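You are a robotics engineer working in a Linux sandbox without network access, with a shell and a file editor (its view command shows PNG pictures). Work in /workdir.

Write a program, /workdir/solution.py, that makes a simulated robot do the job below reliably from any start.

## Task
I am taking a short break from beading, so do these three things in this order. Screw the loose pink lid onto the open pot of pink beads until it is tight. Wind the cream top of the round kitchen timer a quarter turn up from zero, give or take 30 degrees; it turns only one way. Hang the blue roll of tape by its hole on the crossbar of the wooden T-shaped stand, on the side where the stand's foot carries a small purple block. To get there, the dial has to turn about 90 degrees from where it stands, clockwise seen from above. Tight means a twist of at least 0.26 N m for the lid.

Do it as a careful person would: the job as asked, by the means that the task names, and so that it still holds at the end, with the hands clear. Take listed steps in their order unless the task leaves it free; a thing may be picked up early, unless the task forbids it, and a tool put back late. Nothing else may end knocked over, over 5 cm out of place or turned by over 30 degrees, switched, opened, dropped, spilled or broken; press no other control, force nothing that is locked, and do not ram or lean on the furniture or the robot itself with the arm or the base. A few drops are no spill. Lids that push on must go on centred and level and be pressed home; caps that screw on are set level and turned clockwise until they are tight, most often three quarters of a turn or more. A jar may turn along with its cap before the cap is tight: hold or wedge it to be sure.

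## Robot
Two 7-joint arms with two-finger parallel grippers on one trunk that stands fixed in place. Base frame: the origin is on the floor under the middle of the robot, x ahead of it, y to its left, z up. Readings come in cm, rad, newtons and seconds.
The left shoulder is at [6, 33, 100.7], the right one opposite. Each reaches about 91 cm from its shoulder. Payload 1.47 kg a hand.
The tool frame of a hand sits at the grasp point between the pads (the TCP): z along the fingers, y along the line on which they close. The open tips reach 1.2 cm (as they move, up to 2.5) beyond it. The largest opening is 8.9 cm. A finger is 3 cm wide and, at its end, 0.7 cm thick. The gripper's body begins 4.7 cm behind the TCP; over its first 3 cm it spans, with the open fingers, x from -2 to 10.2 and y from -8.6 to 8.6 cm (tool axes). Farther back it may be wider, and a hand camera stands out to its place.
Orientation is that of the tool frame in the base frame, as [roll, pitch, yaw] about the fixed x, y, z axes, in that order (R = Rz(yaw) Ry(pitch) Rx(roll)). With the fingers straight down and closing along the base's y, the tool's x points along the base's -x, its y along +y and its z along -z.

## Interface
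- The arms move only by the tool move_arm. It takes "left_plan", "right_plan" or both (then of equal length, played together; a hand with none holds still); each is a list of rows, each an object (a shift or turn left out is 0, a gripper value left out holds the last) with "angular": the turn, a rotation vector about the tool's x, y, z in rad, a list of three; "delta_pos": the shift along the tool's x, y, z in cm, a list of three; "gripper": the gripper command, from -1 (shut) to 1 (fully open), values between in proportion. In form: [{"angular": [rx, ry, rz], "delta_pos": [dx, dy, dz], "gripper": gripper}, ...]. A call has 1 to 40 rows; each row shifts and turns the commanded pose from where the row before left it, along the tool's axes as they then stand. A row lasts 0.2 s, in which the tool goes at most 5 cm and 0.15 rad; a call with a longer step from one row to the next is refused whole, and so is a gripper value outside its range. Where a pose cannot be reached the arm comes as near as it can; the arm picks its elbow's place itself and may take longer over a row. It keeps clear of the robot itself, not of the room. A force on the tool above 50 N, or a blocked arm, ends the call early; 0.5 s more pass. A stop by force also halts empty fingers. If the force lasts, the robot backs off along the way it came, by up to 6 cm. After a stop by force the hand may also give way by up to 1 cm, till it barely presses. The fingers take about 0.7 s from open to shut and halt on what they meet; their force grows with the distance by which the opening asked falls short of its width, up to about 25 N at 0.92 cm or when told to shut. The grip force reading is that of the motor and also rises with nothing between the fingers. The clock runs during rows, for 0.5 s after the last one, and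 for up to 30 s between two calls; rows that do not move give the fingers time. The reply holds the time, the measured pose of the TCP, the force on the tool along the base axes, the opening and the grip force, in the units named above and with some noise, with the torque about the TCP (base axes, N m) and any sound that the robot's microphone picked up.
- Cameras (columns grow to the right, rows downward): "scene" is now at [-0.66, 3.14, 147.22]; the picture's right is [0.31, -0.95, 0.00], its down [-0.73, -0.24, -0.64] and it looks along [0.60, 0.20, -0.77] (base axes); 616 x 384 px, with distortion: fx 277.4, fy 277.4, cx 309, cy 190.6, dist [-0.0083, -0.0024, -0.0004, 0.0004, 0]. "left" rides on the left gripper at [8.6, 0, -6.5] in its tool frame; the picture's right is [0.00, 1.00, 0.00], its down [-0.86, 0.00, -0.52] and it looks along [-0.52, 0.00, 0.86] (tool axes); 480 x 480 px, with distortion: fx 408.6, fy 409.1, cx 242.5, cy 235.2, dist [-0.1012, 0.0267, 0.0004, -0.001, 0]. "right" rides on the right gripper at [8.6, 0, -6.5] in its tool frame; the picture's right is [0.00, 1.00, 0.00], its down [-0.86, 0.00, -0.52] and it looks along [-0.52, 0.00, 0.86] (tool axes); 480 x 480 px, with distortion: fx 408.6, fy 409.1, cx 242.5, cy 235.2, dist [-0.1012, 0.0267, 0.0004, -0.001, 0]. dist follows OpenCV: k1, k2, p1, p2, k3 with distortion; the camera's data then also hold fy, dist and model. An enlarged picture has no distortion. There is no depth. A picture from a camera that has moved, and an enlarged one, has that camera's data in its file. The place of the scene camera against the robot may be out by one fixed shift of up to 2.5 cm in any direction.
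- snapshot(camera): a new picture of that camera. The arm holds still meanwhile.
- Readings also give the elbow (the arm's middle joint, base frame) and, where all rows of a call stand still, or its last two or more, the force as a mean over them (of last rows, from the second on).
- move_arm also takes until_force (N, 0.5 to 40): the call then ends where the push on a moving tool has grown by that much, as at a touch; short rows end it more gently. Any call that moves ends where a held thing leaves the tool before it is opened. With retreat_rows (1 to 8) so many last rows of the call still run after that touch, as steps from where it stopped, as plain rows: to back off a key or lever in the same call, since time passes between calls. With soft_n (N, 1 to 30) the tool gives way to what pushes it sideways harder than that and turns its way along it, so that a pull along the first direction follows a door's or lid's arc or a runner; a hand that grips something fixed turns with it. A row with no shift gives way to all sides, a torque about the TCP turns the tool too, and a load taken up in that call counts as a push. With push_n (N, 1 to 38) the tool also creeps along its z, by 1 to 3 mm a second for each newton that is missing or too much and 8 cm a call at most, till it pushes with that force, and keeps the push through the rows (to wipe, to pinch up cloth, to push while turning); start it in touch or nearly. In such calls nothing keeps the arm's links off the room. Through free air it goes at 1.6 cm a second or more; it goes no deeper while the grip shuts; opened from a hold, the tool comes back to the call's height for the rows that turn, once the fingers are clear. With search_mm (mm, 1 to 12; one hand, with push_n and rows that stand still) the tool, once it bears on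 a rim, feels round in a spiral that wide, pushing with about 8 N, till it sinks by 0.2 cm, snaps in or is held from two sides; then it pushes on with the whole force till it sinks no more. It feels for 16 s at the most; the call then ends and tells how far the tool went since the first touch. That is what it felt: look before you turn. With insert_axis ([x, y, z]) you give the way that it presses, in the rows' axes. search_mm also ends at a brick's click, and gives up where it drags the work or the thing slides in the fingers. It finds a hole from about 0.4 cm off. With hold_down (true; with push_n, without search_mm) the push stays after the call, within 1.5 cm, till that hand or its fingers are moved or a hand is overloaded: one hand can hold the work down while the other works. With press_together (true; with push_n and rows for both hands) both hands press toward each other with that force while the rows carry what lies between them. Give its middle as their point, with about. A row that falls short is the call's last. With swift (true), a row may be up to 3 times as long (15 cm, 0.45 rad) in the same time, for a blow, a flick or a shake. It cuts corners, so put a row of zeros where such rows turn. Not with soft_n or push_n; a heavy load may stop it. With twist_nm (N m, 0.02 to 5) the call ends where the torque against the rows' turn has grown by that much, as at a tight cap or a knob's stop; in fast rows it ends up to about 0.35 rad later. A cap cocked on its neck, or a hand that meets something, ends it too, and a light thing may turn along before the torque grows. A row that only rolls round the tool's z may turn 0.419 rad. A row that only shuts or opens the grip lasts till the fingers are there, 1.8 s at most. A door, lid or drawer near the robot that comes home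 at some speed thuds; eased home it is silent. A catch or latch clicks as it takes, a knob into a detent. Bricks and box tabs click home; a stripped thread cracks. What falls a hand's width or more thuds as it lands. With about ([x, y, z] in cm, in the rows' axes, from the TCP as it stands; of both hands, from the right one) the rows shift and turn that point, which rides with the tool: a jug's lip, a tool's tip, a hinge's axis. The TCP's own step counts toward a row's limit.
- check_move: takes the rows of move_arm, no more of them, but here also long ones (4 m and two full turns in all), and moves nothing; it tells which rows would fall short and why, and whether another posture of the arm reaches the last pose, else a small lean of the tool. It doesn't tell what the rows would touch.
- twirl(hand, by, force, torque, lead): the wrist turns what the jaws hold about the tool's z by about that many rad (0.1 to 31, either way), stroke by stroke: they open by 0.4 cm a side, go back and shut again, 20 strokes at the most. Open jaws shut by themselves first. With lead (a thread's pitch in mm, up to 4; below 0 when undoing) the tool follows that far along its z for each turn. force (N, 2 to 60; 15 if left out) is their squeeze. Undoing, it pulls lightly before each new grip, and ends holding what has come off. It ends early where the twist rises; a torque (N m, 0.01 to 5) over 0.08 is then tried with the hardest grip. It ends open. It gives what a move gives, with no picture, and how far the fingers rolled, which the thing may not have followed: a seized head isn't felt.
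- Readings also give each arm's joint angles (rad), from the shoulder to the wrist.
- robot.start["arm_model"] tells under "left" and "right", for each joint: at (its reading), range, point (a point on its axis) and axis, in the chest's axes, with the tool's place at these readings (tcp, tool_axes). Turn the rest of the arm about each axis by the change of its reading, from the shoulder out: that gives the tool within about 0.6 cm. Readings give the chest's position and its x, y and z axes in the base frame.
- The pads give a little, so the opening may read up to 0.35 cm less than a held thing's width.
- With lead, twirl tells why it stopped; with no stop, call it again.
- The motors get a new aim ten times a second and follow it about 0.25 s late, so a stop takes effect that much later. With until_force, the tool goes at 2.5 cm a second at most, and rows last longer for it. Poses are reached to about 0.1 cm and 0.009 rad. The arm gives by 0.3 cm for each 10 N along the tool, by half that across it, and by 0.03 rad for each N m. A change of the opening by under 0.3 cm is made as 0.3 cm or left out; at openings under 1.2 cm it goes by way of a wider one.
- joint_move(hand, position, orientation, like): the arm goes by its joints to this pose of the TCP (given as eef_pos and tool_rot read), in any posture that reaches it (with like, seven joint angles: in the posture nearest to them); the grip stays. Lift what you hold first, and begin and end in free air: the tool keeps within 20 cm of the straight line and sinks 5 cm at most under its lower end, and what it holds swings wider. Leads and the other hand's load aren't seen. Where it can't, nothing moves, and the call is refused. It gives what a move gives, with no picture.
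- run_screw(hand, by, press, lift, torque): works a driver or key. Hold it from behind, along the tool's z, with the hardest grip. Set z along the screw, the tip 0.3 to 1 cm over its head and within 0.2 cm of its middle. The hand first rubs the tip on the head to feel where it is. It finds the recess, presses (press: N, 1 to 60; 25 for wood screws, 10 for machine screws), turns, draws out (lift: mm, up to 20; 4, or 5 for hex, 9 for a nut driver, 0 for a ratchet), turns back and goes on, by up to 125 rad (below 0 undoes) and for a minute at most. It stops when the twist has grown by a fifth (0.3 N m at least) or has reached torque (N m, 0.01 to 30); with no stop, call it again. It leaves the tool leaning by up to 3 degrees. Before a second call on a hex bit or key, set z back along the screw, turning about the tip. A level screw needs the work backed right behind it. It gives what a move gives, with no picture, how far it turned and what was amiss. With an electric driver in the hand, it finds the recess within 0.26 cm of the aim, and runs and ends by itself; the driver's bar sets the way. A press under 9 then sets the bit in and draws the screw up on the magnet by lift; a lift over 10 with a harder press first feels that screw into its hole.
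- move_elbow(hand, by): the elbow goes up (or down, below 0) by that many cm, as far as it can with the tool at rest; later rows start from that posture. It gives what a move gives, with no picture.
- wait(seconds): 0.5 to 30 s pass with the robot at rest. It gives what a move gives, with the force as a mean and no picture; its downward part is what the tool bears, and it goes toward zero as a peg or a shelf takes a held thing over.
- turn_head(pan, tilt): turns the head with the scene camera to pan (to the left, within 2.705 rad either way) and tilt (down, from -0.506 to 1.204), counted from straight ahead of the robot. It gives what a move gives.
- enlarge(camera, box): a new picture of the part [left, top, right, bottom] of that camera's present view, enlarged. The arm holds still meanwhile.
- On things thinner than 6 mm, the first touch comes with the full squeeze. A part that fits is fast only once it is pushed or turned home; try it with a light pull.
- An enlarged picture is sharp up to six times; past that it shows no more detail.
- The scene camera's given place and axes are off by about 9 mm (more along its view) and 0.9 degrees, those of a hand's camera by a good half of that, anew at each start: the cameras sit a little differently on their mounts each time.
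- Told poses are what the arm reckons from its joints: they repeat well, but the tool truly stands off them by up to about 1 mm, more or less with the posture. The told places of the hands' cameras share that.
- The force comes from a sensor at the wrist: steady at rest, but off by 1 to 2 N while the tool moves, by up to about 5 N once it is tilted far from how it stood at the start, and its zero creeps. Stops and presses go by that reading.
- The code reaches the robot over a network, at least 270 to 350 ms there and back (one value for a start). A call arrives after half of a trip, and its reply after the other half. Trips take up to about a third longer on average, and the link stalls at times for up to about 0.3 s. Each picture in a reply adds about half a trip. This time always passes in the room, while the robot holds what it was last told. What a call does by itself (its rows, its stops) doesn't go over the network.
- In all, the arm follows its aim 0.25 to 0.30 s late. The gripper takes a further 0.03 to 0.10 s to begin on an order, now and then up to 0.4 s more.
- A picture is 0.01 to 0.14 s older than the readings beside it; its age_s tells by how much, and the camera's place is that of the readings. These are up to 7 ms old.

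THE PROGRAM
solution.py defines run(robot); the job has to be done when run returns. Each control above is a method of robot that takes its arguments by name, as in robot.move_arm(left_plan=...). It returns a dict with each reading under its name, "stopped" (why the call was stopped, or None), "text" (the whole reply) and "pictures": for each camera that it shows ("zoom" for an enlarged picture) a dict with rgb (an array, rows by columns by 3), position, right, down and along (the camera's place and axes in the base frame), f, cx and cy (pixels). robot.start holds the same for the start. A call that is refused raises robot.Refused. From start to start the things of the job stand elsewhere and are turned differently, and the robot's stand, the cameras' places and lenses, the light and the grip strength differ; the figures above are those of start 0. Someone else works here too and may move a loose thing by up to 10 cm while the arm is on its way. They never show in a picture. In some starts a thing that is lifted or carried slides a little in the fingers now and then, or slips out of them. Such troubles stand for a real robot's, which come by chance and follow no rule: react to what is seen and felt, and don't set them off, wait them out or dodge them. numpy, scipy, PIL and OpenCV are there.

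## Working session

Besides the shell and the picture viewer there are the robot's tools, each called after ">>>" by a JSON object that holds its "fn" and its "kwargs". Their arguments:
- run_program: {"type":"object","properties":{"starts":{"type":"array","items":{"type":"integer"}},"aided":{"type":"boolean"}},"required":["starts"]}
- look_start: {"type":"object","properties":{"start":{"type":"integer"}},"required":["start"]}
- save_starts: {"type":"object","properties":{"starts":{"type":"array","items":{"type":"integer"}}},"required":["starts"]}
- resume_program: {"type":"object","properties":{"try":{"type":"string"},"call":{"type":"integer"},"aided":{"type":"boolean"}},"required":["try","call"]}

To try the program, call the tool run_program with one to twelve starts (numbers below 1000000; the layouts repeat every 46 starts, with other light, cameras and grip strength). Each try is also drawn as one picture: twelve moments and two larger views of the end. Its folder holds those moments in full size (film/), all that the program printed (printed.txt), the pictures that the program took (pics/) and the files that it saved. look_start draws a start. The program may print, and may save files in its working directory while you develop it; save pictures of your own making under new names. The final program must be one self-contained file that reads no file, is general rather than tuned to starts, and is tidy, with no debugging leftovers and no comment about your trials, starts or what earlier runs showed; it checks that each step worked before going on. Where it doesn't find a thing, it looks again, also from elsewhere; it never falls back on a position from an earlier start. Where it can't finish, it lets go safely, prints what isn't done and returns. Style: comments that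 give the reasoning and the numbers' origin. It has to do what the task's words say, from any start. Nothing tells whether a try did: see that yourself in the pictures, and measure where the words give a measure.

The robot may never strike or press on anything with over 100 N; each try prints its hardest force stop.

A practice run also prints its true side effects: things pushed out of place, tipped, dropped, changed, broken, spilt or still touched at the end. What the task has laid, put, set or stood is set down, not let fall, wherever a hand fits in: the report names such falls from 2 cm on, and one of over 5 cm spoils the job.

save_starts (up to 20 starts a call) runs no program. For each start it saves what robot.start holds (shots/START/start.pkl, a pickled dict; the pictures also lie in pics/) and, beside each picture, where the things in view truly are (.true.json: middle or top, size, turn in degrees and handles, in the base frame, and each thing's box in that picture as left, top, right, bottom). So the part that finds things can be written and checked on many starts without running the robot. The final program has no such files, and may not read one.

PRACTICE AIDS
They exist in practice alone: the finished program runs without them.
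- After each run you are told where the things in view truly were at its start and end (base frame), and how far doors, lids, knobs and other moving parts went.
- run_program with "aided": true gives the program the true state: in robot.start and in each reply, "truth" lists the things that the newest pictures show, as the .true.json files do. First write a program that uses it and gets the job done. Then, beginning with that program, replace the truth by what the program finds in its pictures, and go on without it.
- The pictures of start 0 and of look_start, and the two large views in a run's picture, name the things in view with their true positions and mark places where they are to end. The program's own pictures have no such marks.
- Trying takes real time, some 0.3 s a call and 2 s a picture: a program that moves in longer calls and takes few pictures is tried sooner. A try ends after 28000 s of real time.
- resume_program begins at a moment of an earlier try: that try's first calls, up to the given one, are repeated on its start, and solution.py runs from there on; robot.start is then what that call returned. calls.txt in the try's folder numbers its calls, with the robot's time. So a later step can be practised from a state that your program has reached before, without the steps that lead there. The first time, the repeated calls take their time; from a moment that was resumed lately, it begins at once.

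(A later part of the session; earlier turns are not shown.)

```bash
cd /workdir; cat src/c_vision.py
```

```text
# --------------------------------------------------------------------------- seeing
# Each thing is modelled as a few cylinders of one colour.  It is found where that colour
# drops all along the model's outline, and measured by fitting the outline to those drops.

@dataclass
class Cylinder:
    radius: float
    low: float
    high: float
    edge: str = "outside"     # or the "bore" that one looks through, or the "mouth" of a hole
    lying: bool = False       # along the thing's x axis at the bar's height, not along its z


# The sizes are those of the coloured parts, allowing for their rounded edges.
FOOT, POST = Cylinder(4.92, 0.1, FOOT_HEIGHT), Cylinder(0.9, 6.0, 19.8)
MODELS = {
    "lid": ("pink", [Cylinder(LID_RADIUS, 0.14, 1.21)]),
    "pot": ("pink", [Cylinder(2.45, 4.82, 5.0), Cylinder(2.15, 4.82, 5.0, "bore")]),   # its collar
    "beads": ("pink", [Cylinder(2.2, 0.3, 2.4)]),
    "closed pot": ("pink", [Cylinder(2.47, 4.82, LID_TIGHT + 1.35)]),
    "timer": ("cream", [Cylinder(3.06, 3.6, 5.58)]),          # its top, up to the dome
    "tape": ("blue", [Cylinder(TAPE_RADIUS, 0, TAPE_WIDTH), Cylinder(4.1, 0, TAPE_WIDTH, "mouth")]),
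    "stand": ("wood", [FOOT, POST, Cylinder(BAR_RADIUS, -BAR_REACH, BAR_REACH, lying=True)]),
    "post": ("wood", [FOOT, POST]),
}
PLAIN_TOPS = ("lid", "closed pot", "timer")

# Hue and its spread in degrees, and the saturation that the things show at the least.
TINTS = {"pink": (333, 26, 0.35), "blue": (222, 28, 0.4), "wood": (35, 22, 0.3),
         "purple": (300, 22, 0.35)}


def outline(name, eye, count):
    """Points round the model's cylinders as seen from eye, in the thing's frame: where each
    lies, the way the edge runs, the way out of the colour, and whether it is on the outline."""
    columns = []
    for part in MODELS[name][1]:
        T = shift(BAR_HEIGHT * UP) @ turn(vec(0, math.pi / 2, 0)) if part.lying else np.eye(4)
        seen_from = carry(inverse(T), eye[:, None])
        facing = np.arccos(np.minimum(part.radius / length(seen_from[..., :2]), 1))
        around = np.linspace(-math.pi, math.pi, round(count * part.radius / 2.5), endpoint=False)
        radial, sees_wall = level(heading_of(seen_from) + around), np.abs(around) < facing
        pieces = []
        for z, up in ((part.low, -1), (part.high, 1)):
            # A rim is on the outline where just one of its wall and its end face is in sight.
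            sees_end = (seen_from[..., 2] - z) * up > 0
            shown = {"outside": sees_end ^ sees_wall, "bore": sees_end == sees_wall,
                     "mouth": sees_end}[part.edge]
            out = radial + up * UP if part.edge == "outside" else -radial
            pieces.append((part.radius * radial + z * UP, np.cross(UP, radial), out, shown))
        if part.edge == "outside":
            rows = round(count * (part.high - part.low) / 20)
            z = np.linspace(part.low, part.high, 2 * rows + 1)[1::2, None]
            for side in (1, -1):
                radial = level(heading_of(seen_from) + side * facing)
                pieces.append((part.radius * radial + z * UP, UP, radial, facing > 0))
        for points, along, out, shown in pieces:
            along, out = (np.broadcast_to(v, points.shape) @ T[:3, :3].T for v in (along, out))
            columns.append((carry(T, points), along, out, np.broadcast_to(shown, out.shape[:-1])))
    return [np.concatenate(column, 1) for column in zip(*columns)]


class View:
    """A picture with its camera.  mount corrects the camera's told pose, in its own frame."""

    def __init__(self, picture, camera, mount):
        self.camera = camera
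        self.told = shift(picture["position"])
        self.told[:3, :3] = np.array([picture[axis] for axis in ("right", "down", "along")]).T
        self.pose = self.told @ mount
        self.focal = np.array([picture["f"], picture.get("fy", picture["f"])])
        self.centre = np.array([picture["cx"], picture["cy"]])
        self.distortion = picture.get("dist", np.zeros(5))
        self.size = np.array(picture["rgb"].shape[1::-1])

        # Most of a picture is grey table, which shows the camera's colour cast.
        self.rgb = cv2.GaussianBlur(picture["rgb"].astype(np.float32), (0, 0), 0.7)
        clipped = self.rgb > 240
        grey = self.rgb[::4, ::4].reshape(-1, 3)
        grey = grey[(np.ptp(grey, axis=1) < 0.25 * grey.max(1)) & (grey.min(1) > 40)]
        if len(grey) > 500:
            self.rgb /= np.median(grey / grey[:, 1:2], 0)

        # Glare clips red first, which makes pink look lilac.  In pink, red exceeds green by
        # 2.4 times as much as blue does, so it can be restored.
        red, green, blue = np.moveaxis(self.rgb, 2, 0)
        np.maximum(red, green + 2.4 * (blue - green), out=red, where=clipped[..., 0])
        self.glare = clipped.all(2).astype(np.float32)
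        self.hue, saturation, value = cv2.split(cv2.cvtColor(self.rgb, cv2.COLOR_RGB2HSV))
        self.chroma = saturation * value
        self.saturation = self.chroma / (value + 12)    # the colour of dark pixels is mostly grain
        self.tints = {}

    def tint(self, colour):
        """How strongly each pixel shows a colour: 1 or more higher on the thing than beside it."""
        if colour not in self.tints and colour == "cream":
            # Too pale to tell by its hue, but a third brighter than the table, or clipped white.
            light = np.log(self.rgb[..., 1] + 10)
            table = np.median(light)
            light = (light - table) / np.clip(0.8 * (math.log(265) - table), 0.1, 0.3)
            pale = np.clip((0.42 - self.saturation) / 0.15, 0, 1)
            self.tints[colour] = np.minimum(light, pale * light)
        elif colour not in self.tints:
            hue, spread, least = TINTS[colour]
            off = ((self.hue - hue + 180) % 360 - 180) / spread
            self.tints[colour] = self.saturation / least * np.maximum(1 - off ** 4, 0)
        return self.tints[colour]

    def project(self, points):
        """The pixels at which points appear, and the pixels per cm there."""
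        local = (points - origin(self.pose)) @ self.pose[:3, :3]
        depth = np.maximum(local[..., 2], 0.1)
        x, y = np.clip(local[..., 0] / depth, -2, 2), np.clip(local[..., 1] / depth, -2, 2)
        k1, k2, p1, p2, _ = self.distortion
        r2 = x * x + y * y
        scale = 1 + k1 * r2 + k2 * r2 * r2 + 2 * (p1 * y + p2 * x)
        bent = np.stack([x * scale + p2 * r2, y * scale + p1 * r2], -1)
        return bent * self.focal + self.centre, self.focal[0] / depth

    def shows(self, pixels):
        return ((pixels > 2) & (pixels < self.size - 3)).all(-1)

    def colour_at(self, colour, points):
        """Whether each of points is in the picture and has that colour."""
        pixels, _ = self.project(points)
        return self.shows(pixels) & (sample(self.tint(colour), pixels) > 0.5)

    def trace(self, name, frames, count):
        """The model's outline for each of frames: its points in the thing's frame, their pixels,
        outward normals and pixels per cm, and which of them count."""
        eye = carry(inverse(frames), origin(self.pose)[None])[:, 0]
        points, along, out, shown = outline(name, eye, count)
        pixels, scale = self.project(carry(frames, points))
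        along, out = (self.project(carry(frames, points + 0.02 * v))[0] - pixels
                      for v in (along, out))
        normals = unit(along[..., ::-1] * (1, -1))
        normals *= np.sign((normals * out).sum(-1, keepdims=True))
        return points, pixels, normals, scale, shown

    def scores(self, name, frames, margin):
        """For each of frames, the mean drop of the colour within margin cm of the outline."""
        tint, scores = self.tint(MODELS[name][0]), []
        for first in range(0, len(frames), 1000):
            _, pixels, normals, scale, shown = self.trace(name, frames[first:first + 1000], 12)
            step = normals * np.maximum(margin * scale, 1.5)[..., None]
            *inner, outer = (sample(tint, pixels + k * step) for k in (-1, -1 / 3, 1 / 3, 1))
            # The greatest of three, or the pot's thin collar would slip between the samples.
            drop = np.clip(np.max(inner, 0) - outer, -1, 1)
            scores.append((drop * (shown & self.shows(pixels))).sum(-1) / shown.sum(-1))
        return np.concatenate(scores)

    def edges(self, name, frame, reach):
        """Look for the colour's steepest drop within reach cm of each point of the outline.
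        Gives the points that have one, their normals and the drops' pixels, and how many points
        could have had one."""
        points, pixels, normals, scale, shown = (a[0] for a in self.trace(name, frame[None], 60))
        keep = shown & self.shows(pixels)
        points, pixels, normals, scale = points[keep], pixels[keep], normals[keep], scale[keep]
        colour = MODELS[name][0]

        def across(image, offsets):
            return sample(image, pixels[:, None] + offsets[..., None] * normals[:, None])

        offsets = np.maximum(reach * scale, 2.0)[:, None] * np.linspace(-1, 1, 41)
        drop = across(self.tint(colour), offsets - 1.5) - across(self.tint(colour), offsets + 1.5)
        rows, best = np.arange(len(points)), np.argmax(drop * np.hamming(81)[20:61], 1)
        # Grain makes drops of 0.1; one at an end of the reach belongs to an edge beyond it.
        found = (drop[rows, best] > 0.22) & (best > 0) & (best < 40)

        # The edge lies halfway down the drop, taken in a measure that blur mixes in proportion.
        offsets = offsets[rows, best, None] + np.linspace(-2.5, 2.5, 11)
        slope = across(self.rgb[..., 1] if colour == "cream" else self.chroma, offsets)
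        inside = (slope - slope[:, -1:]) / np.maximum(slope[:, :1] - slope[:, -1:], 1)
        offset = offsets[:, 0] + 0.5 * (np.clip(inside, 0, 1).sum(1) - 0.5)
        pixels = pixels + offset[:, None] * normals
        return points[found], normals[found], pixels[found], max(len(rows), 0.6 * shown.sum())


def sample(image, pixels):
    return ndimage.map_coordinates(image, [pixels[..., 1], pixels[..., 0]], order=1, mode="nearest")


@dataclass
class Sighting:
    name: str
    views: list
    frame: np.ndarray
    freedom: tuple           # by about how much it may be off: shifts and turns in its own frame
    share: float = 0.0       # of its outline that was found, in the worst of the pictures


FIXED = (0, 0, 0, 0, 0, 0)


def on_table(name, doubt):
    """The freedom of a thing that stands on the table, seen with that doubt about its height."""
    return 5, 5, doubt, 0, 0, 1 if name == "stand" else 0


def fit(sightings, mount=np.eye(4), mount_freedom=FIXED, reach=0.8):
    """Fit the sightings' frames to their views, and with mount_freedom also the camera's mount,
    which is returned."""
    starts = [sighting.frame for sighting in sightings] + [mount]
    spreads = np.array([sighting.freedom for sighting in sightings] + [mount_freedom], float)
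    looks = [(sighting, view) for sighting in sightings for view in sighting.views]

    def place(x):
        amounts = np.zeros_like(spreads)
        amounts[spreads > 0] = x * spreads[spreads > 0]
        *frames, placed = starts @ shift(amounts[:, :3]) @ turn(amounts[:, 3:])
        for sighting, frame in zip(sightings, frames):
            sighting.frame = frame
        if any(mount_freedom):
            for _, view in looks:
                view.pose = view.told @ placed
        return placed

    def misses():
        for (sighting, view), (points, normals, pixels, _) in zip(looks, edges):
            seen, scale = view.project(carry(sighting.frame, points))
            # An edge is good to half a pixel, and the models to 0.03 cm.
            yield ((seen - pixels) * normals).sum(-1) / np.hypot(0.5, 0.03 * scale)

    def cost(x):
        # Stray edges count little, and neighbours err alike, so that ten count as one.
        place(x)
        off = np.concatenate(list(misses())) / tolerance
        return np.r_[np.sign(off) * tolerance * np.sqrt(np.log1p(off ** 2) / 10), x]

    x = np.zeros(np.count_nonzero(spreads))
    for within in (reach, reach, reach / 2, 0.2, 0.15):
        place(x)
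        edges = [view.edges(sighting.name, sighting.frame, within) for sighting, view in looks]
        tolerance = max(1.5, 8 * within)
        x = optimize.least_squares(cost, x, max_nfev=12).x
    mount = place(x)
    for sighting in sightings:
        sighting.share = 1.0
    for (sighting, view), off, (*_, possible) in zip(looks, misses(), edges):
        share = (np.abs(off) < 2.5).sum() / possible
        if sighting.name in PLAIN_TOPS:     # tells them from a ring or a heap of like size
            colour, (part,) = MODELS[sighting.name]
            top = np.r_[ring(0.8, part.high, 6), ring(1.7, part.high, 12)]
            top = carry(sighting.frame, top)
            glaring = sample(view.glare, view.project(top)[0]) > 0.5
            share *= (view.colour_at(colour, top) | glaring).mean()
        sighting.share = min(sighting.share, share)
    return mount


def best_of(view, name, frames, freedom, margin=0.5):
    """The best fit of a model from the likeliest of frames."""
    scores, sightings = view.scores(name, frames, margin), []
    for _ in range(2):
        frame = frames[np.argmax(scores)]
        sightings.append(Sighting(name, [view], frame, freedom))
        fit(sightings[-1:], reach=max(0.8, 1.5 * margin))
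        if sightings[-1].share > 0.8:
            break
        scores[length(origin(frames) - origin(frame)) < 1.2] = -1
    return max(sightings, key=lambda sighting: sighting.share)


def grid(frame, span, step):
    x, y = options(*[np.arange(-span, span + 0.01, step)] * 2)
    return shift(vec(x, y, 0)) @ frame


def measure(view, name, guess, span, doubt):
    """The best sighting of a thing on the table within span cm of guess."""
    frames = grid(shift(origin(guess) * (1, 1, 0) + TABLE * UP), span, 0.6)
    if name == "stand":
        post = frames[np.argmax(view.scores("post", frames, 0.5))]
        frames = grid(post, 0.8, 0.4)[:, None] @ turn(vec(0, 0, np.arange(0, 180, 3) * DEG))
    sighting = best_of(view, name, frames.reshape(-1, 4, 4), on_table(name, doubt))
    sighting.frame = grounded(sighting.frame)
    if name == "tape" and sighting.share < 0.62:      # lying flat, it shows seven tenths or more
        fallen = measure_fallen(view, guess)
        if fallen.share > sighting.share + 0.15:
            return fallen
    return sighting


def measure_fallen(view, guess):
    """The best sighting of a roll of tape that leans on something or stands on its rim."""
    if guess[2, 2] < math.cos(5 * DEG):
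        frames = grid(guess, 2.4, 0.6)
    else:
        tilt, heading = options(np.array([10, 25, 60, 75, 90]) * DEG, np.arange(0, 360, 20) * DEG)
        poses = raised(turn(vec(0, 0, heading)) @ turn(vec(0, tilt, 0)), TAPE_RADIUS * np.sin(tilt))
        frames = grid(grounded(shift(origin(guess))), 7.2, 1.2)[:, None] @ poses
    sighting = best_of(view, "tape", frames.reshape(-1, 4, 4), (2, 2, 2, 0.3, 0.3, 0), margin=0.9)
    # Its distance is the least sure, so it is slid along the line of sight onto the table.
    frame, eye = sighting.frame, origin(view.pose)
    height = TABLE + TAPE_RADIUS * length(frame[:2, 2]) - TAPE_WIDTH * min(frame[2, 2], 0)
    frame[:3, 3] = eye + (origin(frame) - eye) * (eye[2] - height) / (eye[2] - frame[2, 3])
    return sighting


def grounded(frame):
    return raised(frame, TABLE - frame[2, 3])


def toward_purple(view, stand):
    """The way from the stand's post to the purple block on its foot; None if that is hidden."""
    spots = np.concatenate([ring(r, FOOT_HEIGHT + 0.5, 60) for r in np.arange(1.5, 4.8, 0.4)])
    purple = spots[view.colour_at("purple", carry(stand, spots)), :2]
    if len(purple) < 6 or length(purple.mean(0)) < 1.5:
        return None
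    return stand[:3, :2] @ purple.mean(0)


class Table:
    """A map of the table top where the hands work: what is bare, and where other things lie."""
    CELL, CORNER, SHAPE = 0.25, np.array([15.0, -55.0]), (360, 440)

    def __init__(self, views, things):
        rows, columns = np.indices(self.SHAPE) * self.CELL + self.CORNER[:, None, None]
        points = vec(rows, columns, TABLE)
        marked = np.ones(self.SHAPE, bool)
        for view in views:      # the later ones are sharper
            pixels, scale = view.project(points)
            shown = view.shows(pixels)
            marked[shown] = sample(self.marks(view, np.median(scale[shown])), pixels[shown]) > 0.5

        # The job's things are followed one by one, so the map leaves them out.
        eye, own = origin(views[0].pose), np.zeros(self.SHAPE, bool)
        for height in np.arange(0, POST_HEIGHT, 1.0):
            sight_line = points + (eye - points) * height / (eye[2] - TABLE)
            own |= Room(things).to_things(sight_line) < 1.3
        patches, _ = ndimage.label(ndimage.binary_opening(own | ~marked, iterations=5))
        bare = patches == np.argmax(np.bincount(patches[own & (patches > 0)]))
        hull = cv2.convexHull(np.argwhere(bare)[:, ::-1].astype(np.int32))
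        top = cv2.fillConvexPoly(np.zeros(self.SHAPE, np.uint8), hull, 1) > 0
        top = ndimage.binary_erosion(top, iterations=8)      # its edge is no clutter
        self.from_clutter = ndimage.distance_transform_edt(bare | ~top) * self.CELL
        self.from_unusable = ndimage.distance_transform_edt(bare) * self.CELL

    @staticmethod
    def marks(view, scale):
        """Pixels that stand out from the table, whose shades and shadows change gently."""
        logs = np.log(view.rgb + 10)
        fine = cv2.GaussianBlur(logs, (0, 0), 0.08 * scale)
        detail = fine - cv2.GaussianBlur(logs, (0, 0), 0.6 * scale)
        coloured = (np.ptp(detail, axis=2) > 0.07) | (view.saturation > 0.3)
        return (coloured | (np.abs(detail[..., 1]) > 0.09)).astype(np.float32)

    def lookup(self, distances, points):
        cells = np.clip((points[..., :2] - self.CORNER) / self.CELL, 0, np.array(self.SHAPE) - 1)
        return distances[cells[..., 0].astype(int), cells[..., 1].astype(int)]

    def to_clutter(self, points):
        return self.lookup(self.from_clutter, points)

    def to_unusable(self, points):
        """The distance to clutter or to the table's edge."""
        return self.lookup(self.from_unusable, points)


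class Eyes:
    """The three cameras.  Each gives frames in the middle of a thing's foot, or None."""
    # How far the cameras may sit from their told poses: the robot's own figures.
    HAND_MOUNT = (0.35, 0.35, 0.6, 0.01, 0.01, 0.01)
    HEAD_MOUNT = (1.5, 1.5, 2.0, 0.015, 0.015, 0.015)
    # A thing in full view shows nine tenths of its outline; a look-alike shows a third.
    SURE, ENOUGH = 0.72, 0.42

    def __init__(self, body):
        self.body = body
        self.mounts = {camera: np.eye(4) for camera in ("scene", "left", "right")}
        self.doubts = {"scene": 2.5, "left": 0.7, "right": 0.7}   # of heights, until calibrated
        self.ruled_out = []      # names and places at which a close look found nothing

    def snapshot(self, camera):
        picture = self.body.call("snapshot", camera=camera)["pictures"][camera]
        return View(picture, camera, self.mounts[camera])

    def enlarged(self, overview, point, radius):
        middle, scale = overview.project(point)
        half = np.minimum(radius * scale * overview.size / overview.size[1], overview.size / 2)
        middle = np.clip(middle, half, overview.size - half)
        box = np.r_[middle - half, middle + half].astype(int).tolist()
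        picture = self.body.call("enlarge", camera=overview.camera, box=box)["pictures"]["zoom"]
        return View(picture, overview.camera, self.mounts[overview.camera])

    def inspect(self, overview, name, guess, span):
        """The sighting of a thing in an enlargement of the place where it is thought to be."""
        height, radius = {"stand": (10, 17), "tape": (3, 14)}.get(name, (2, 11))
        view = self.enlarged(overview, origin(guess) + height * UP, radius)
        return measure(view, name, guess, span, self.doubts[view.camera])

    def search(self, overview, name, last_seen):
        """Look closer where the thing last was, and then at the table's likeliest places."""
        places = shift(vec(*options(np.arange(20, 98), np.arange(-66, 67)), TABLE))
        places = places[overview.shows(overview.project(origin(places))[0])]
        scores = overview.scores({"pot": "beads", "stand": "post"}.get(name, name), places, 0.7)
        best, guess = None, last_seen
        for _ in range(5):
            if guess is None:
                guess = places[np.argmax(scores)]
                scores[length(origin(places) - origin(guess)) < 5] = -1
            sighting, guess = self.inspect(overview, name, guess, 3.6), None
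            if sighting.share > self.SURE:
                return sighting
            if not any(name == other and length(place - origin(sighting.frame)) < 3
                       for other, place in self.ruled_out):
                best = max(best or sighting, sighting, key=lambda sighting: sighting.share)
        return best if best and best.share > self.ENOUGH else None

    def close_up(self, side, name, guess):
        """The sighting by the hand's camera within 11 cm of guess: as far as it may have been
        moved.  From above, the lid fits the pot's model by 0.55; the stand hides much of itself."""
        sighting = measure(self.snapshot(side), name, guess, 11.0, self.doubts[side])
        if sighting.share > 0.6 or name == "stand" and sighting.share > self.ENOUGH:
            return sighting
        self.ruled_out.append((name, origin(guess)))
        return None

    def calibrate(self, side, name, views, guess):
        """Find how the hand's camera sits from several views of a thing; gives its frame."""
        sighting = Sighting(name, views, guess, on_table(name, 0))
        mount = fit([sighting], np.eye(4), self.HAND_MOUNT, reach=1.5)
        if sighting.share < 0.55:
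            raise Unfinished(f"the views of the {name} do not agree")
        self.mounts[side], self.doubts[side] = mount, 0.12
        return sighting.frame

    def align_head(self, things):
        """Find how the head's camera sits, from the lid and the tape, which the hands have
        measured, and from the stand, whose height tells the camera's shift from its turn."""
        overview = self.snapshot("scene")
        sightings = [self.inspect(overview, name, things[name], 6.6)
                     for name in ("lid", "tape", "stand")]
        *flat, stand = sightings
        errors = [origin(sighting.frame) - origin(things[sighting.name]) for sighting in flat]
        if length(errors[0] - errors[1]) > 3.5 or min(s.share for s in sightings) < 0.3:
            raise Unfinished("head and hands do not agree on where things are")
        back = shift(-np.mean(errors, 0))
        for sighting in flat:
            sighting.frame, sighting.freedom = things[sighting.name], (0.1, 0.1, 0, 0, 0, 0)
        stand.frame, stand.freedom = back @ stand.frame, on_table("stand", 0)
        mount = fit(sightings, inverse(overview.told) @ back @ overview.pose, self.HEAD_MOUNT, 2.0)
        if min(sighting.share for sighting in sightings) < 0.5:
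            raise Unfinished("head and hands do not agree on where things are")
        self.mounts["scene"], self.doubts["scene"] = mount, 0.3

    def table(self, things):
        overview = self.snapshot("scene")
        parts = [self.enlarged(overview, vec(x, y, TABLE), 19.0)
                 for x, y in itertools.product((74, 45), (22, -28))]
        return Table([overview] + parts, things)

    def held(self, view, name, guess, tips):
        """The sighting of a thing in the hand: about as it was grasped, unless it fits better
        after a long slide and a tip about the line between the pads, by one of tips."""
        still = Sighting(name, [view], guess, (0.5, 0.5, 0.3, 0.01, 0.01, 0))
        fit([still], reach=0.4)
        if still.share > {"lid": 0.84, "tape": 0.68}[name]:     # the fingers hide the rest
            return still
        tool = self.body.pose(view.camera)
        x, z, angle = options(*[np.arange(-1.5, 1.6, 0.5)] * 2, tips)
        frames = tool @ shift(vec(x, 0, z)) @ turn(vec(0, angle, 0)) @ inverse(tool) @ guess
        slid = best_of(view, name, frames, (1, 1, 1, 0.3, 0.3, 0), margin=0.35)
        return slid if slid.share > still.share + 0.08 else still

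    def lid_upturned(self, lid):
        """Whether the lid shows its inside, which is a third darker than its rim.  Across the
        plain top the light changes by less than a tenth."""
        view = self.snapshot("right")
        rim, inside = (sample(view.rgb.sum(2), view.project(carry(lid, ring(r, LID_HEIGHT, 36)))[0])
                       for r in (2.25, 1.9))
        return np.median(inside / (rim + 1)) < 0.82

    def lid_and_pot(self, lid_guess, pot_guess):
        """The held lid and the pot from one picture, in which the camera's errors cancel."""
        view = self.snapshot("right")
        lid = self.held(view, "lid", lid_guess, np.arange(-24, 25, 8) * DEG)
        pot = measure(view, "pot", pot_guess, 6.0, 0.05)
        return [sighting.frame if sighting.share > 0.55 else None for sighting in (lid, pot)]

    def lid_state(self, pot_guess):
        """Whether the lid is "on" the thread, "off" the pot, or "askew": then it lies on the rim,
        0.6 cm higher, or hangs over it by 10 degrees or more."""
        view = self.snapshot("right")
        if measure(view, "pot", pot_guess, 3.0, 0.12).share > self.SURE:
            return "off"
        pot = measure(view, "closed pot", pot_guess, 3.0, 0.12)
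        pot.freedom = (3, 3, 0.5, 0.2, 0.2, 0)
        fit([pot], reach=0.6)
        top = LID_TIGHT + 1.35
        low = carry(pot.frame, top * UP[None])[0, 2] < TABLE + top + 0.3
        return "on" if pot.share > 0.75 and low and pot.frame[2, 2] > math.cos(6 * DEG) else "askew"

    def tape_in_hand(self, guess):
        tape = self.held(self.snapshot("left"), "tape", guess, np.arange(-40, 41, 5) * DEG)
        return tape.frame if tape.share > self.ENOUGH else guess

    def stand_moved(self, stand):
        """A quick look, for while something is held: a new sighting only if the old one fails."""
        view = self.enlarged(self.snapshot("scene"), origin(stand) + 10 * UP, 20)
        unmoved = Sighting("stand", [view], stand, on_table("stand", 0.3))
        fit([unmoved])
        if unmoved.share > self.ENOUGH and length(origin(unmoved.frame) - origin(stand)) < 1.5:
            return None
        sighting = measure(view, "stand", stand, 11.0, 0.3)
        return sighting if sighting.share > 0.55 else None

    def tape_hangs(self, stand):
        """Whether the head sees the tape hang from the right half of the bar."""
        view = self.enlarged(self.snapshot("scene"), origin(stand) + 12 * UP, 17)
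        along, askew = options(np.arange(2.0, 8.2, 0.4), np.arange(-48, 49, 6) * DEG)
        frames = (stand @ shift(vec(along, 0, BAR_HEIGHT + BAR_RADIUS - TAPE_HOLE))
                  @ turn(vec(0, 0, askew)) @ turn(vec(0, math.pi / 2, 0))
                  @ shift(-TAPE_WIDTH / 2 * UP))
        # The bar and the tape's own rim hide up to half of its outline; a bare bar gives none.
        return best_of(view, "tape", frames, (0.3, 0.3, 0.3, 0.1, 0.1, 0)).share > 0.3
```

```bash
cd /workdir; cat src/e_plans.py; cat src/d_body.py
```

```text
# --------------------------------------------------------------------------- ways to do the steps

HEADINGS = np.arange(24) * 15 * DEG
LOOK_BACK = 9.0      # from this far before a grasp, the thing is in the middle of the picture


def choose(arm, routes, costs, room, balls, what):
    """The best of the routes: its index, and the posture in which to begin it."""
    penalty, start = rate(arm, routes, room, balls)
    best = int(np.argmin(penalty + costs))
    if not np.isfinite(penalty + costs)[best]:
        raise Unfinished(f"found no way to {what}")
    return best, start[best]


def viewing(point, heading, lean, distance, right=0.0, up=0.0):
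    """A tool pose from which the hand's camera sees point at that distance: in the middle of
    its picture, or right and up from there by so many focal lengths."""
    ray = vec(-0.52, 0, 0.86) + right * vec(0, 1, 0) + up * vec(0.86, 0, 0.52)
    camera = vec(8.6, 0, -6.5)
    return hand_pose(point, heading, lean) @ shift(-camera - np.multiply.outer(distance, ray))


def circling_route(point, heading, lean, near):
    """Views that differ in side, slant, distance and the place in the picture, so that each of
    the six ways in which the camera may sit wrongly shows in another way."""
    views = ((50, 0, 10, 0, 0), (25, -15, 2, 0.27, 0.2), (0, 5, 1, 0, -0.1),
             (-25, -15, 2, -0.27, 0.2), (-50, -15, 7, 0, 0))
    return route_of(*(viewing(point, heading + swing * DEG, lean + slant * DEG, near + more, *place)
                      for swing, slant, more, *place in views))


# The lid.  It runs down its thread in some 260 degrees.  One hand does the first 140, in which
# the thread takes 0.035 N m and the table can hold the pot; two hands do the rest.
LID_GAP, POT_GAP = 7.0, 7.2      # openings with 1 cm to spare on either side
TURN_GAP = 6.3                   # less, to stay clear of the steadying hand's fingers
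RUN_DOWN = 140 * DEG
STROKE = 60 * DEG
TIGHT = 0.38         # N m: the 0.26 asked for, with half as much again for the sensor's errors
LID_TIPS = 0.1       # the finger tips stay this far over the lid's lower edge


def lid_grasp(foot, heading, lean=0.0):
    return hand_pose(foot + LID_TIPS * UP, heading, lean, tip_reach(2 * LID_RADIUS))


def screwing_route(pot, heading):
    """Over the pot, down on it, round with the lid, and up again."""
    seat = pot + LID_LOOSE * UP
    turns = [lid_grasp(seat, heading - RUN_DOWN * k / 4) for k in range(5)]
    return route_of(ring_view(turns[0]), raised(turns[0], 2.0), *turns, raised(turns[-1], 6.0))


def lid_route(lid, pot, heading, swing):
    """Pick the lid up, and on to the pot at the height of the look at its ring."""
    pick, screwing = lid_grasp(lid, heading), screwing_route(pot, heading + swing)
    lifted = raised(pick, screwing[:, 0, 2, 3] - pick[..., 2, 3])
    return np.concatenate([route_of(backed(pick, LOOK_BACK), pick, lifted), screwing], 1)


def ring_view(seated):
    """Beside the pot, from where the held lid hides none of its ring."""
    return seated @ shift(vec(-4.7, 0, -2.4))


def flipping_route(lid, heading):
    """Turn an upturned lid over in two quarter turns, between which it stands on its rim.

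    The hand leans by 40 degrees to the camera's side, which is as low as the camera can go, and
    swings to 50 on the other.  It uses that corner of its pads which is lowest on the flat lid.
    """
    def at(height, lean, corner):
        pose = hand_pose(lid + height * UP, heading, lean * DEG, tip_reach(2 * LID_RADIUS) - 0.35)
        return pose @ shift(vec(-1.2 * corner, 0, 0))

    def quarter(start, end, corner):
        swing = [at(LID_RADIUS + 1.0, lean, corner) for lean in (40, -5, -50)]
        return at(start + 1.0, -5, 0), at(start, 40, corner), *swing, at(end, -50, corner)

    flat = LID_HEIGHT / 2
    turns = *quarter(flat, LID_RADIUS, 1), *quarter(LID_RADIUS, flat, -1)
    above = backed(lid_grasp(lid, heading), LOOK_BACK)
    return route_of(above, *turns, backed(turns[-1], 5.0), above)


def holding_route(pot, heading):
    """The steadying hand comes in low, 22 degrees off level so that its body clears the table,
    and takes the pot under its shoulder with the finger tips, out of the other hand's way."""
    grasp = hand_pose(pot + 2.6 * UP, heading, -68 * DEG, 1.5)
    return route_of(raised(backed(grasp, LOOK_BACK), 3.0), backed(grasp, 6.0), grasp)


def tightening_route(pot, heading):
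    """The turning hand leans 20 degrees away from the steadying one, and its stroke stays
    within 30 degrees of facing it, which keeps their knuckles apart."""
    seat = pot + (LID_TIGHT + 0.25) * UP
    first, middle, last = (lid_grasp(seat, heading + k * STROKE / 2, 20 * DEG) for k in (1, 0, -1))
    return route_of(backed(first, LOOK_BACK), first, middle, last, backed(last, LOOK_BACK))


def two_hand_penalties(arms, spots, room):
    """How well both hands can work on the pot at each of spots, [spot, heading]."""
    headings = np.arange(-135, 46, 15) * DEG
    pot, heading = spots[:, None], headings[None]
    penalty, _ = rate(arms["left"], holding_route(pot, heading), room, hand_balls(POT_GAP))
    turning = tightening_route(pot, heading)
    fit = np.isfinite(penalty)
    if fit.any():
        penalty[fit] += rate(arms["right"], turning[fit], room, hand_balls(TURN_GAP))[0]
    return penalty.reshape(len(spots), -1), headings


def one_hand_penalties(route, arms, spots, room):
    routes = route(spots[:, None], HEADINGS[None, ::2])
    return rate(arms["right"], routes, room, hand_balls(LID_GAP))[0].reshape(len(spots), -1).min(1)


screwing_penalties = partial(one_hand_penalties, screwing_route)
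flipping_penalties = partial(one_hand_penalties, flipping_route)


def workplace_penalties(arms, spots, room):
    """How well the whole closing can be done at each of spots."""
    penalty = two_hand_penalties(arms, spots, room)[0].min(1)
    fit = np.isfinite(penalty)
    if fit.any():
        penalty[fit] += screwing_penalties(arms, spots[fit], room)
    return penalty


# For moving the pot or the lid: its width, and how high over its foot the finger tips take it.
GRIPS = {"pot": (2 * POT_RADIUS, 2.2), "lid": (2 * LID_RADIUS, LID_TIPS)}


def moving_route(name, source, target, heading, lean):
    """The thing goes upright and 1.5 cm over the table, so that a slip would not spill it."""
    width, tips = GRIPS[name]
    tips = np.maximum(tips, 0.1 + FINGER_WIDTH / 2 * np.abs(np.sin(lean)))
    take, leave = (hand_pose(foot + vec(0, 0, tips), heading, lean, tip_reach(width))
                   for foot in (source, target))
    return route_of(backed(take, LOOK_BACK), take, raised(take, 1.5), raised(leave, 1.5), leave,
                    backed(leave, LOOK_BACK))


def track(source, targets):
    return np.linspace(*np.broadcast_arrays(source, targets), 30, axis=-2)


def clear(distances, radius, ends):
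    """Whether a thing has 1 cm to spare all along a track, or as much as at those of its ends."""
    return distances.min(-1) > np.minimum(distances[..., ends].min(-1) - 0.5, radius + 1.0)


def free_way(source, targets, room):
    line = track(source, targets)
    return (clear(room.table.to_clutter(line), POT_RADIUS, [0, -1])
            & clear(room.to_things(line + 1.5 * UP), POT_RADIUS, [0, -1]))


# The timer.  Its scale has 60 minutes, so it runs back by 0.1 degree a second.  It is wound a
# little past the quarter, to stand near it when the tape hangs.
RUN_BACK = 0.1 * DEG
WIND = 102 * DEG
TIMER_GAP = 8.5


def winding_route(timer, heading, lean, angle):
    """The finger tips stay 0.9 cm over the timer's base, which must not be gripped."""
    tips = timer + (TIMER_BASE + 0.9) * UP
    turns = [hand_pose(tips, heading - angle * k / 4, lean, tip_reach(2 * TIMER_RADIUS))
             for k in range(5)]
    return route_of(backed(turns[0], LOOK_BACK), *turns, backed(turns[-1], 7.0))


# The tape.
HANG_AT = 5.5        # from the post: leaves 1.75 cm of bar beyond the tape and room for the hand
PICK_GAP, WALL_GAP, RELEASE_GAP = 5.6, 2.2, 3.5      # openings: round its wall, on it, leaving it
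LOW_CARRY = 2.5      # a roll held by its wall can tip by only 15 degrees in a fall from here
TAPE_BALLS = np.c_[np.r_[ring(4.7, 0.7, 16), ring(4.7, 1.8, 16)], np.full(32, 0.95)]


def wall_grasp(side, lean):
    """The tool's pose in the tape's frame when it holds the wall on the tape's x axis.

    One finger goes into the hole, where its two edges meet the wall along a chord.  A leaning
    finger makes a longer chord, and its lowest corner stays 0.4 cm over the table.
    """
    sin, cos = abs(math.sin(lean)), math.cos(lean)
    tip_height = 0.4 + FINGER_WIDTH / 2 * sin
    ahead = FINGER_WIDTH / 2 * cos
    behind = FINGER_WIDTH / 2 / cos + (TAPE_WIDTH - tip_height) * sin / cos
    inner = math.sqrt(TAPE_HOLE ** 2 - ((ahead + behind) / 2) ** 2)
    along = -side * np.sign(lean) * (behind - ahead) / 2
    tip = vec((inner + TAPE_RADIUS) / 2, along, tip_height)
    return hand_pose(tip, side * math.pi / 2, lean, tip_reach(WALL_GAP))


def face_grasp(side):
    """The same for a roll that stands on its rim: from outside, by its two faces."""
    tip = vec(TAPE_HOLE - 0.2, 0, TAPE_WIDTH / 2)
    return (shift(tip) @ turn(vec(side * math.pi / 2, 0, 0))
            @ hand_pose(vec(0, 0, 0), 0, math.pi / 2, tip_reach(TAPE_WIDTH)))


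def tape_grasps(tape):
    """The grasps that suit the tape as it lies, each with its cost."""
    if tape[2, 2] < math.cos(50 * DEG):
        return [(face_grasp(side), 0.0) for side in (1, -1)]
    return [(wall_grasp(side, lean), abs(lean))
            for side in (1, -1) for lean in (-22 * DEG, 22 * DEG, -38 * DEG)]


def with_tape(grasp):
    held = np.c_[carry(inverse(grasp), TAPE_BALLS[:, :3]), TAPE_BALLS[:, 3]]
    return np.r_[hand_balls(WALL_GAP), held]


def hanging_ways(clocks):
    """Ways to present the tape to the bar, as turns in the stand's frame, and their costs.

    The hand may be on either face of the tape and anywhere round it.  As the hole is six
    times as wide as the bar, the tape may also be askew, which gives the arm more reach.
    """
    askew = [(0.0, 0.0)] + [(a * DEG, b * 45 * DEG) for a in (14, 27) for b in range(8)]
    face, clock, askew = options((1, -1), clocks, askew)
    amount, way = askew.T
    ways = (turn(vec(0, amount * np.cos(way), amount * np.sin(way)))
            @ turn(vec(0, face * math.pi / 2, 0)) @ turn(vec(0, 0, clock)))
    return ways, (amount / (16 * DEG)) ** 2


def hanging_route(stand, ways, grasp):
    """Before the bar's end, threaded on, lowered onto the bar, fingers drawn out, and away.

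    The bar goes through the hole 0.6 cm off its middle, away from the finger that is in it.
    The tape will swing to under the top of its hole, so one that leans outward goes farther in.
    """
    normal = ways[..., :3, 2]
    pitch = np.abs(normal[..., 2])
    sag = TAPE_HOLE * np.sqrt(1 - pitch ** 2) - TAPE_WIDTH / 2 * pitch - BAR_RADIUS
    depth = HANG_AT + 0.8 * np.minimum(TAPE_HOLE * normal[..., 0] * normal[..., 2], 0)

    def at(distance, drop, aside):
        middle = shift(vec(distance, 0, BAR_HEIGHT - drop))
        return stand @ middle @ ways @ shift(vec(aside, 0, -TAPE_WIDTH / 2)) @ grasp

    skew = TAPE_RADIUS * length(normal[..., 1:])
    lowered = at(depth, sag, 0)
    way_out = ways[..., :3, np.argmin(grasp[:3, 2])]      # the tape's axis nearest the fingers'
    drawn = shift(3.2 * way_out @ stand[:3, :3].T) @ lowered
    return route_of(at(BAR_REACH + 3.0 + skew, 0, 0.6), at(depth, 0, 0.6), lowered, drawn,
                    backed(drawn, 6.0))


def hanging_penalties(arm, q, routes, room, grasp):
    """Play the hanging routes from the postures q: the tape held, then the hand open."""
    threading, q = play(arm, q, routes[:, :2], room, with_tape(grasp))
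    return threading + play(arm, q, routes[:, 1:], room, hand_balls(RELEASE_GAP))[0]


def final_hanging(arm, q, grasp, room):
    """The hanging route for an arm that holds the tape near the bar's end, in posture q: the
    nearest one, which is the planned one unless something has shifted, or else the best of many."""
    ways, costs = hanging_ways(HEADINGS)
    routes = hanging_route(room.things["stand"], ways, grasp)
    leads = route_of(arm.pose(q[None])[0], routes[:, 0])
    for count in (1, 100):
        near = np.argsort(duration(leads))[:count]
        leading, q_before = play(arm, np.tile(q, (count, 1)), leads[near], room, with_tape(grasp))
        total = (leading + hanging_penalties(arm, q_before, routes[near], room, grasp)
                 + costs[near] + 2 * duration(leads[near]))
        if np.isfinite(total.min()):
            return routes[near[np.argmin(total)]]
    raise Unfinished("found no way to thread the tape as it is held")


def laid_flat(tape, height):
    tilt = np.arccos(np.minimum(tape[..., 2, 2], 1))
    flat = turn(unit(np.cross(tape[..., :3, 2], UP)) * tilt[..., None]) @ tape
    flat[..., :3, 3] = origin(tape) * (1, 1, 0) + (TABLE + height) * UP
    return flat


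def tape_routes(before, lying, room):
    """Ways for the tape from the bar's end back to where it lies, as its frames, with costs.

    A roll that drops from a height can land on its rim and run off the table.  So it should
    cross the table flat and low and rise beside the bar; each cm up high costs 0.15.  Where
    there is no room for that it goes straight, round the stand or over it.
    """
    stand, place = room.things["stand"], origin(lying[0])
    for part, out in ((0, 2), (0, 7), (0.4, 3), (0.7, 0)):
        spot = shift(out * stand[:3, 0]) @ laid_flat(between(before, lying, part), LOW_CARRY)
        line = np.concatenate([track(place, origin(spot)), track(origin(spot), origin(before))], 1)
        high = length((origin(before) - origin(spot))[:, :2])
        yield (route_of(before, spot, raised(lying, LOW_CARRY)),
               np.where(clear(room.table.to_clutter(line), TAPE_RADIUS, [0]), 0.15 * high, np.inf))
    lifted, top = raised(lying, 8.0), TABLE + POST_HEIGHT + 8.0
    around = shift(10 * unit((origin(between(before, lifted, 0.5)) - origin(stand)) * (1, 1, 0)))
    for via in ([between(before, lifted, 0.5)],
                [around @ between(before, lifted, part) for part in (0.35, 0.8)],
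                [raised(T, top - T[..., 2, 3]) for T in (before, lifted)]):
        route = route_of(before, *via, lifted)
        yield route, 0.15 * length(np.diff(origin(route), axis=1)).sum(-1)


def duration(routes):
    """Seconds that routes take at the rows' top speed."""
    steps = inverse(routes[:, :-1]) @ routes[:, 1:]
    return np.maximum(length(origin(steps)) / 20, length(rotvec_of(steps)) / 0.7).sum(-1)


@dataclass
class TapePlan:
    """How the left hand takes the tape, in one grasp, from the table to the bar."""
    posture: np.ndarray      # at the look before the pick
    pick: np.ndarray         # the tool's pose at the pick, in the frame of the lying tape
    grasp: np.ndarray        # the same, counted from the gripped place on the wall
    carry: np.ndarray        # waypoints from the lifted tape to the bar's end
    way: np.ndarray          # one of hanging_ways

    def carrying(self, tape):
        pick = tape @ self.pick
        return [raised(pick, self.carry[0, 2, 3] - pick[2, 3]), *self.carry[1:]]

    def works(self, arm, q, tape, room):
        """Whether the arm can go through with it from the posture q."""
        pick, carrying = tape @ self.pick, self.carrying(tape)
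        picking = route_of(arm.pose(q[None])[0], backed(pick, 6.0), pick, carrying[0])
        first, q = play(arm, q[None], picking, room, hand_balls(PICK_GAP))
        second, q = play(arm, q, route_of(*carrying), room, with_tape(self.grasp))
        hanging = hanging_route(room.things["stand"], self.way, self.grasp)
        return np.isfinite(first + second + hanging_penalties(arm, q, hanging, room, self.grasp))[0]


def plan_tape(arm, tape, room):
    """Search in steps of 30 degrees round the tape, and if need be between them."""
    plan = (best_tape_plan(arm, tape, room, HEADINGS[::2])
            or best_tape_plan(arm, tape, room, HEADINGS[1::2]))
    if plan is None:
        raise Unfinished("found no way to bring the tape to the bar")
    return plan


def best_tape_plan(arm, tape, room, angles):
    """Find the hanging first, as it has the least room, and then work back to the pick."""
    (ways, way_costs), least, plan = hanging_ways(angles), np.inf, None
    for grasp, grasp_cost in tape_grasps(tape):
        routes = hanging_route(room.things["stand"], ways, grasp)
        q, which = postures(arm, routes[:, 0])
        if not len(q):
            continue
        hanging = hanging_penalties(arm, q, routes[which], room, grasp) + way_costs[which]
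        index, place = options(np.argsort(hanging)[:8], angles)
        before, lying = routes[which[index], 0] @ inverse(grasp), tape @ turn(vec(0, 0, place))
        for frames, risk in tape_routes(before, lying, room):
            costs = grasp_cost + hanging[index] + risk + 0.5 * duration(frames @ grasp)
            hopeful = np.flatnonzero(costs < least)
            if not len(hopeful):
                continue
            start, back, pick = index[hopeful], frames[hopeful] @ grasp, lying[hopeful] @ grasp
            carrying, q_lifted = play(arm, q[start], back, room, with_tape(grasp))
            picking, q_look = play(arm, q_lifted, route_of(back[:, -1], pick, backed(pick, 12.0)),
                                   room, hand_balls(PICK_GAP))
            costs = costs[hopeful] + carrying + picking
            for i in np.argsort(costs)[:3]:
                found = TapePlan(q_look[i], inverse(tape) @ pick[i], grasp, back[i, ::-1],
                                 ways[which[start[i]]])
                if costs[i] < least and found.works(arm, found.posture, tape, room):
                    least, plan = costs[i], found
    return plan


# --------------------------------------------------------------------------- moving

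class Slipped(Unfinished):
    """The held thing has left the hand."""


class Body:
    """The robot's controls, with its latest readings."""

    def __init__(self, robot):
        self.robot = robot
        self.state = robot.start
        self.arms = {side: Arm(robot.start, side) for side in ("left", "right")}
        self.shut = {"left": False, "right": False}

    def call(self, control, **arguments):
        try:
            reply = getattr(self.robot, control)(**arguments)
        except self.robot.Refused as refusal:
            raise Unfinished(f"{control} was refused: {refusal}") from refusal
        if "left_eef_pos" in reply:
            self.state = reply
        return reply

    def pose(self, side):
        angles = Rotation.from_euler("xyz", self.state[side + "_tool_rot"])
        return shift(self.state[side + "_eef_pos"]) @ turn(angles.as_rotvec())

    def joints(self, side):
        return np.array(self.state[side + "_joint angles"])

    def gap(self, side):
        return self.state[side + "_finger_gap"]

    def force(self, side):
        return np.array(self.state[side + "_ft_force"])

    def twist(self, side, centre):
        """The torque on the tool about the vertical through centre, in N m."""
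        lever = (origin(self.pose(side)) - centre) / 100
        return self.state[side + "_torque"][2] + np.cross(lever, self.force(side))[2]

    def bulk(self, side):
        centres, radii = self.arms[side].balls(self.joints(side)[None], hand_balls(self.gap(side)))
        return centres[0], radii

    def rows(self, side, rows, **stops):
        """Run rows; gives the reason if they were stopped."""
        for first in range(0, len(rows), 40):
            stopped = self.call("move_arm", **{side + "_plan": rows[first:first + 40]},
                                **stops)["stopped"]
            if stopped and "left the tool" in stopped:
                raise Slipped("it slipped from the fingers")
            if stopped:
                return stopped
        return None

    def follow(self, side, waypoints, step=4.0, angle=0.14, rest=0, **stops):
        """Go straight from waypoint to waypoint, by at most step and angle in each row (the robot
        allows 5 cm and 0.15 rad), and then stand still for rest rows, which steadies the force."""
        poses = [self.pose(side)]
        for goal in waypoints:
            start, count = poses[-1], steps_needed(poses[-1], goal, step, angle)
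            poses += [between(start, goal, k / count) for k in range(1, count + 1)]
        steps = [inverse(A) @ B for A, B in zip(poses, poses[1:])]
        rows = [{"delta_pos": origin(T).tolist(), "angular": rotvec_of(T).tolist()} for T in steps]
        return self.rows(side, rows + [{}] * rest, **stops)

    def move(self, side, *waypoints, within=0.5, **how):
        """Follow the waypoints and make sure of ending within so many cm of the last."""
        for _ in range(3):
            stopped = self.follow(side, waypoints, **how)
            if stopped:
                raise Unfinished(f"the {side} hand met something on its way")
            miss = inverse(self.pose(side)) @ waypoints[-1]
            if length(origin(miss)) < within and length(rotvec_of(miss)) < 0.04:
                return
            waypoints = waypoints[-1:]
        if length(origin(miss)) > 0.5 or length(rotvec_of(miss)) > 0.06:
            raise Unfinished(f"the {side} hand fell short of its goal")

    def reach(self, side, *waypoints, within=0.15):
        """Move in among things, slowly, stopping at 7 N: thrice the sensor's noise in motion."""
        self.move(side, *waypoints, within=within, step=1.5, until_force=7)

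    def set_down(self, side, depth):
        """Go down gently by up to depth; gives whether a touch ended that."""
        return bool(self.follow(side, [raised(self.pose(side), -depth)], step=0.2, until_force=3))

    def holds(self, side):
        return self.shut[side] and self.gap(side) > 0.8

    def grip(self, side, gap):
        self.shut[side] = gap == 0.0
        self.rows(side, [{"gripper": 2 * gap / FULL_GAP - 1}])

    def grasp(self, side, width, name):
        """Shut the hand on something that wide.  The pads give by up to 0.35 cm."""
        self.grip(side, 0.0)
        if not width - 0.45 < self.gap(side) < width + 0.35:
            raise Unfinished(f"the fingers shut at {self.gap(side):.1f} cm, not on the {name}")

    def travel(self, side, goal, room):
        """Take the empty hand to the posture goal, by its joints."""
        arm, q = self.arms[side], self.joints(side)
        for corner in joint_path(arm, q, goal, room, hand_balls(self.gap(side))):
            # Pieces of 0.9 rad, more at the wrist, keep the tool within the 20 cm of its line
            # that joint_move allows, and the arm on the path that was checked.
            swing = np.abs(corner - q) / (0.9, 0.9, 0.9, 0.9, 1.2, 1.2, 2.0)
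            pieces = math.ceil(swing.max() - 0.02)
            for k in range(1, pieces + 1):
                like = q + (corner - q) * k / pieces
                T = arm.pose(like[None])[0]
                angles = Rotation.from_matrix(T[:3, :3]).as_euler("xyz")
                if self.call("joint_move", hand=side, position=origin(T).tolist(),
                             orientation=angles.tolist(), like=like.tolist())["stopped"]:
                    raise Unfinished(f"the {side} arm met something on its way")
            q = corner
```

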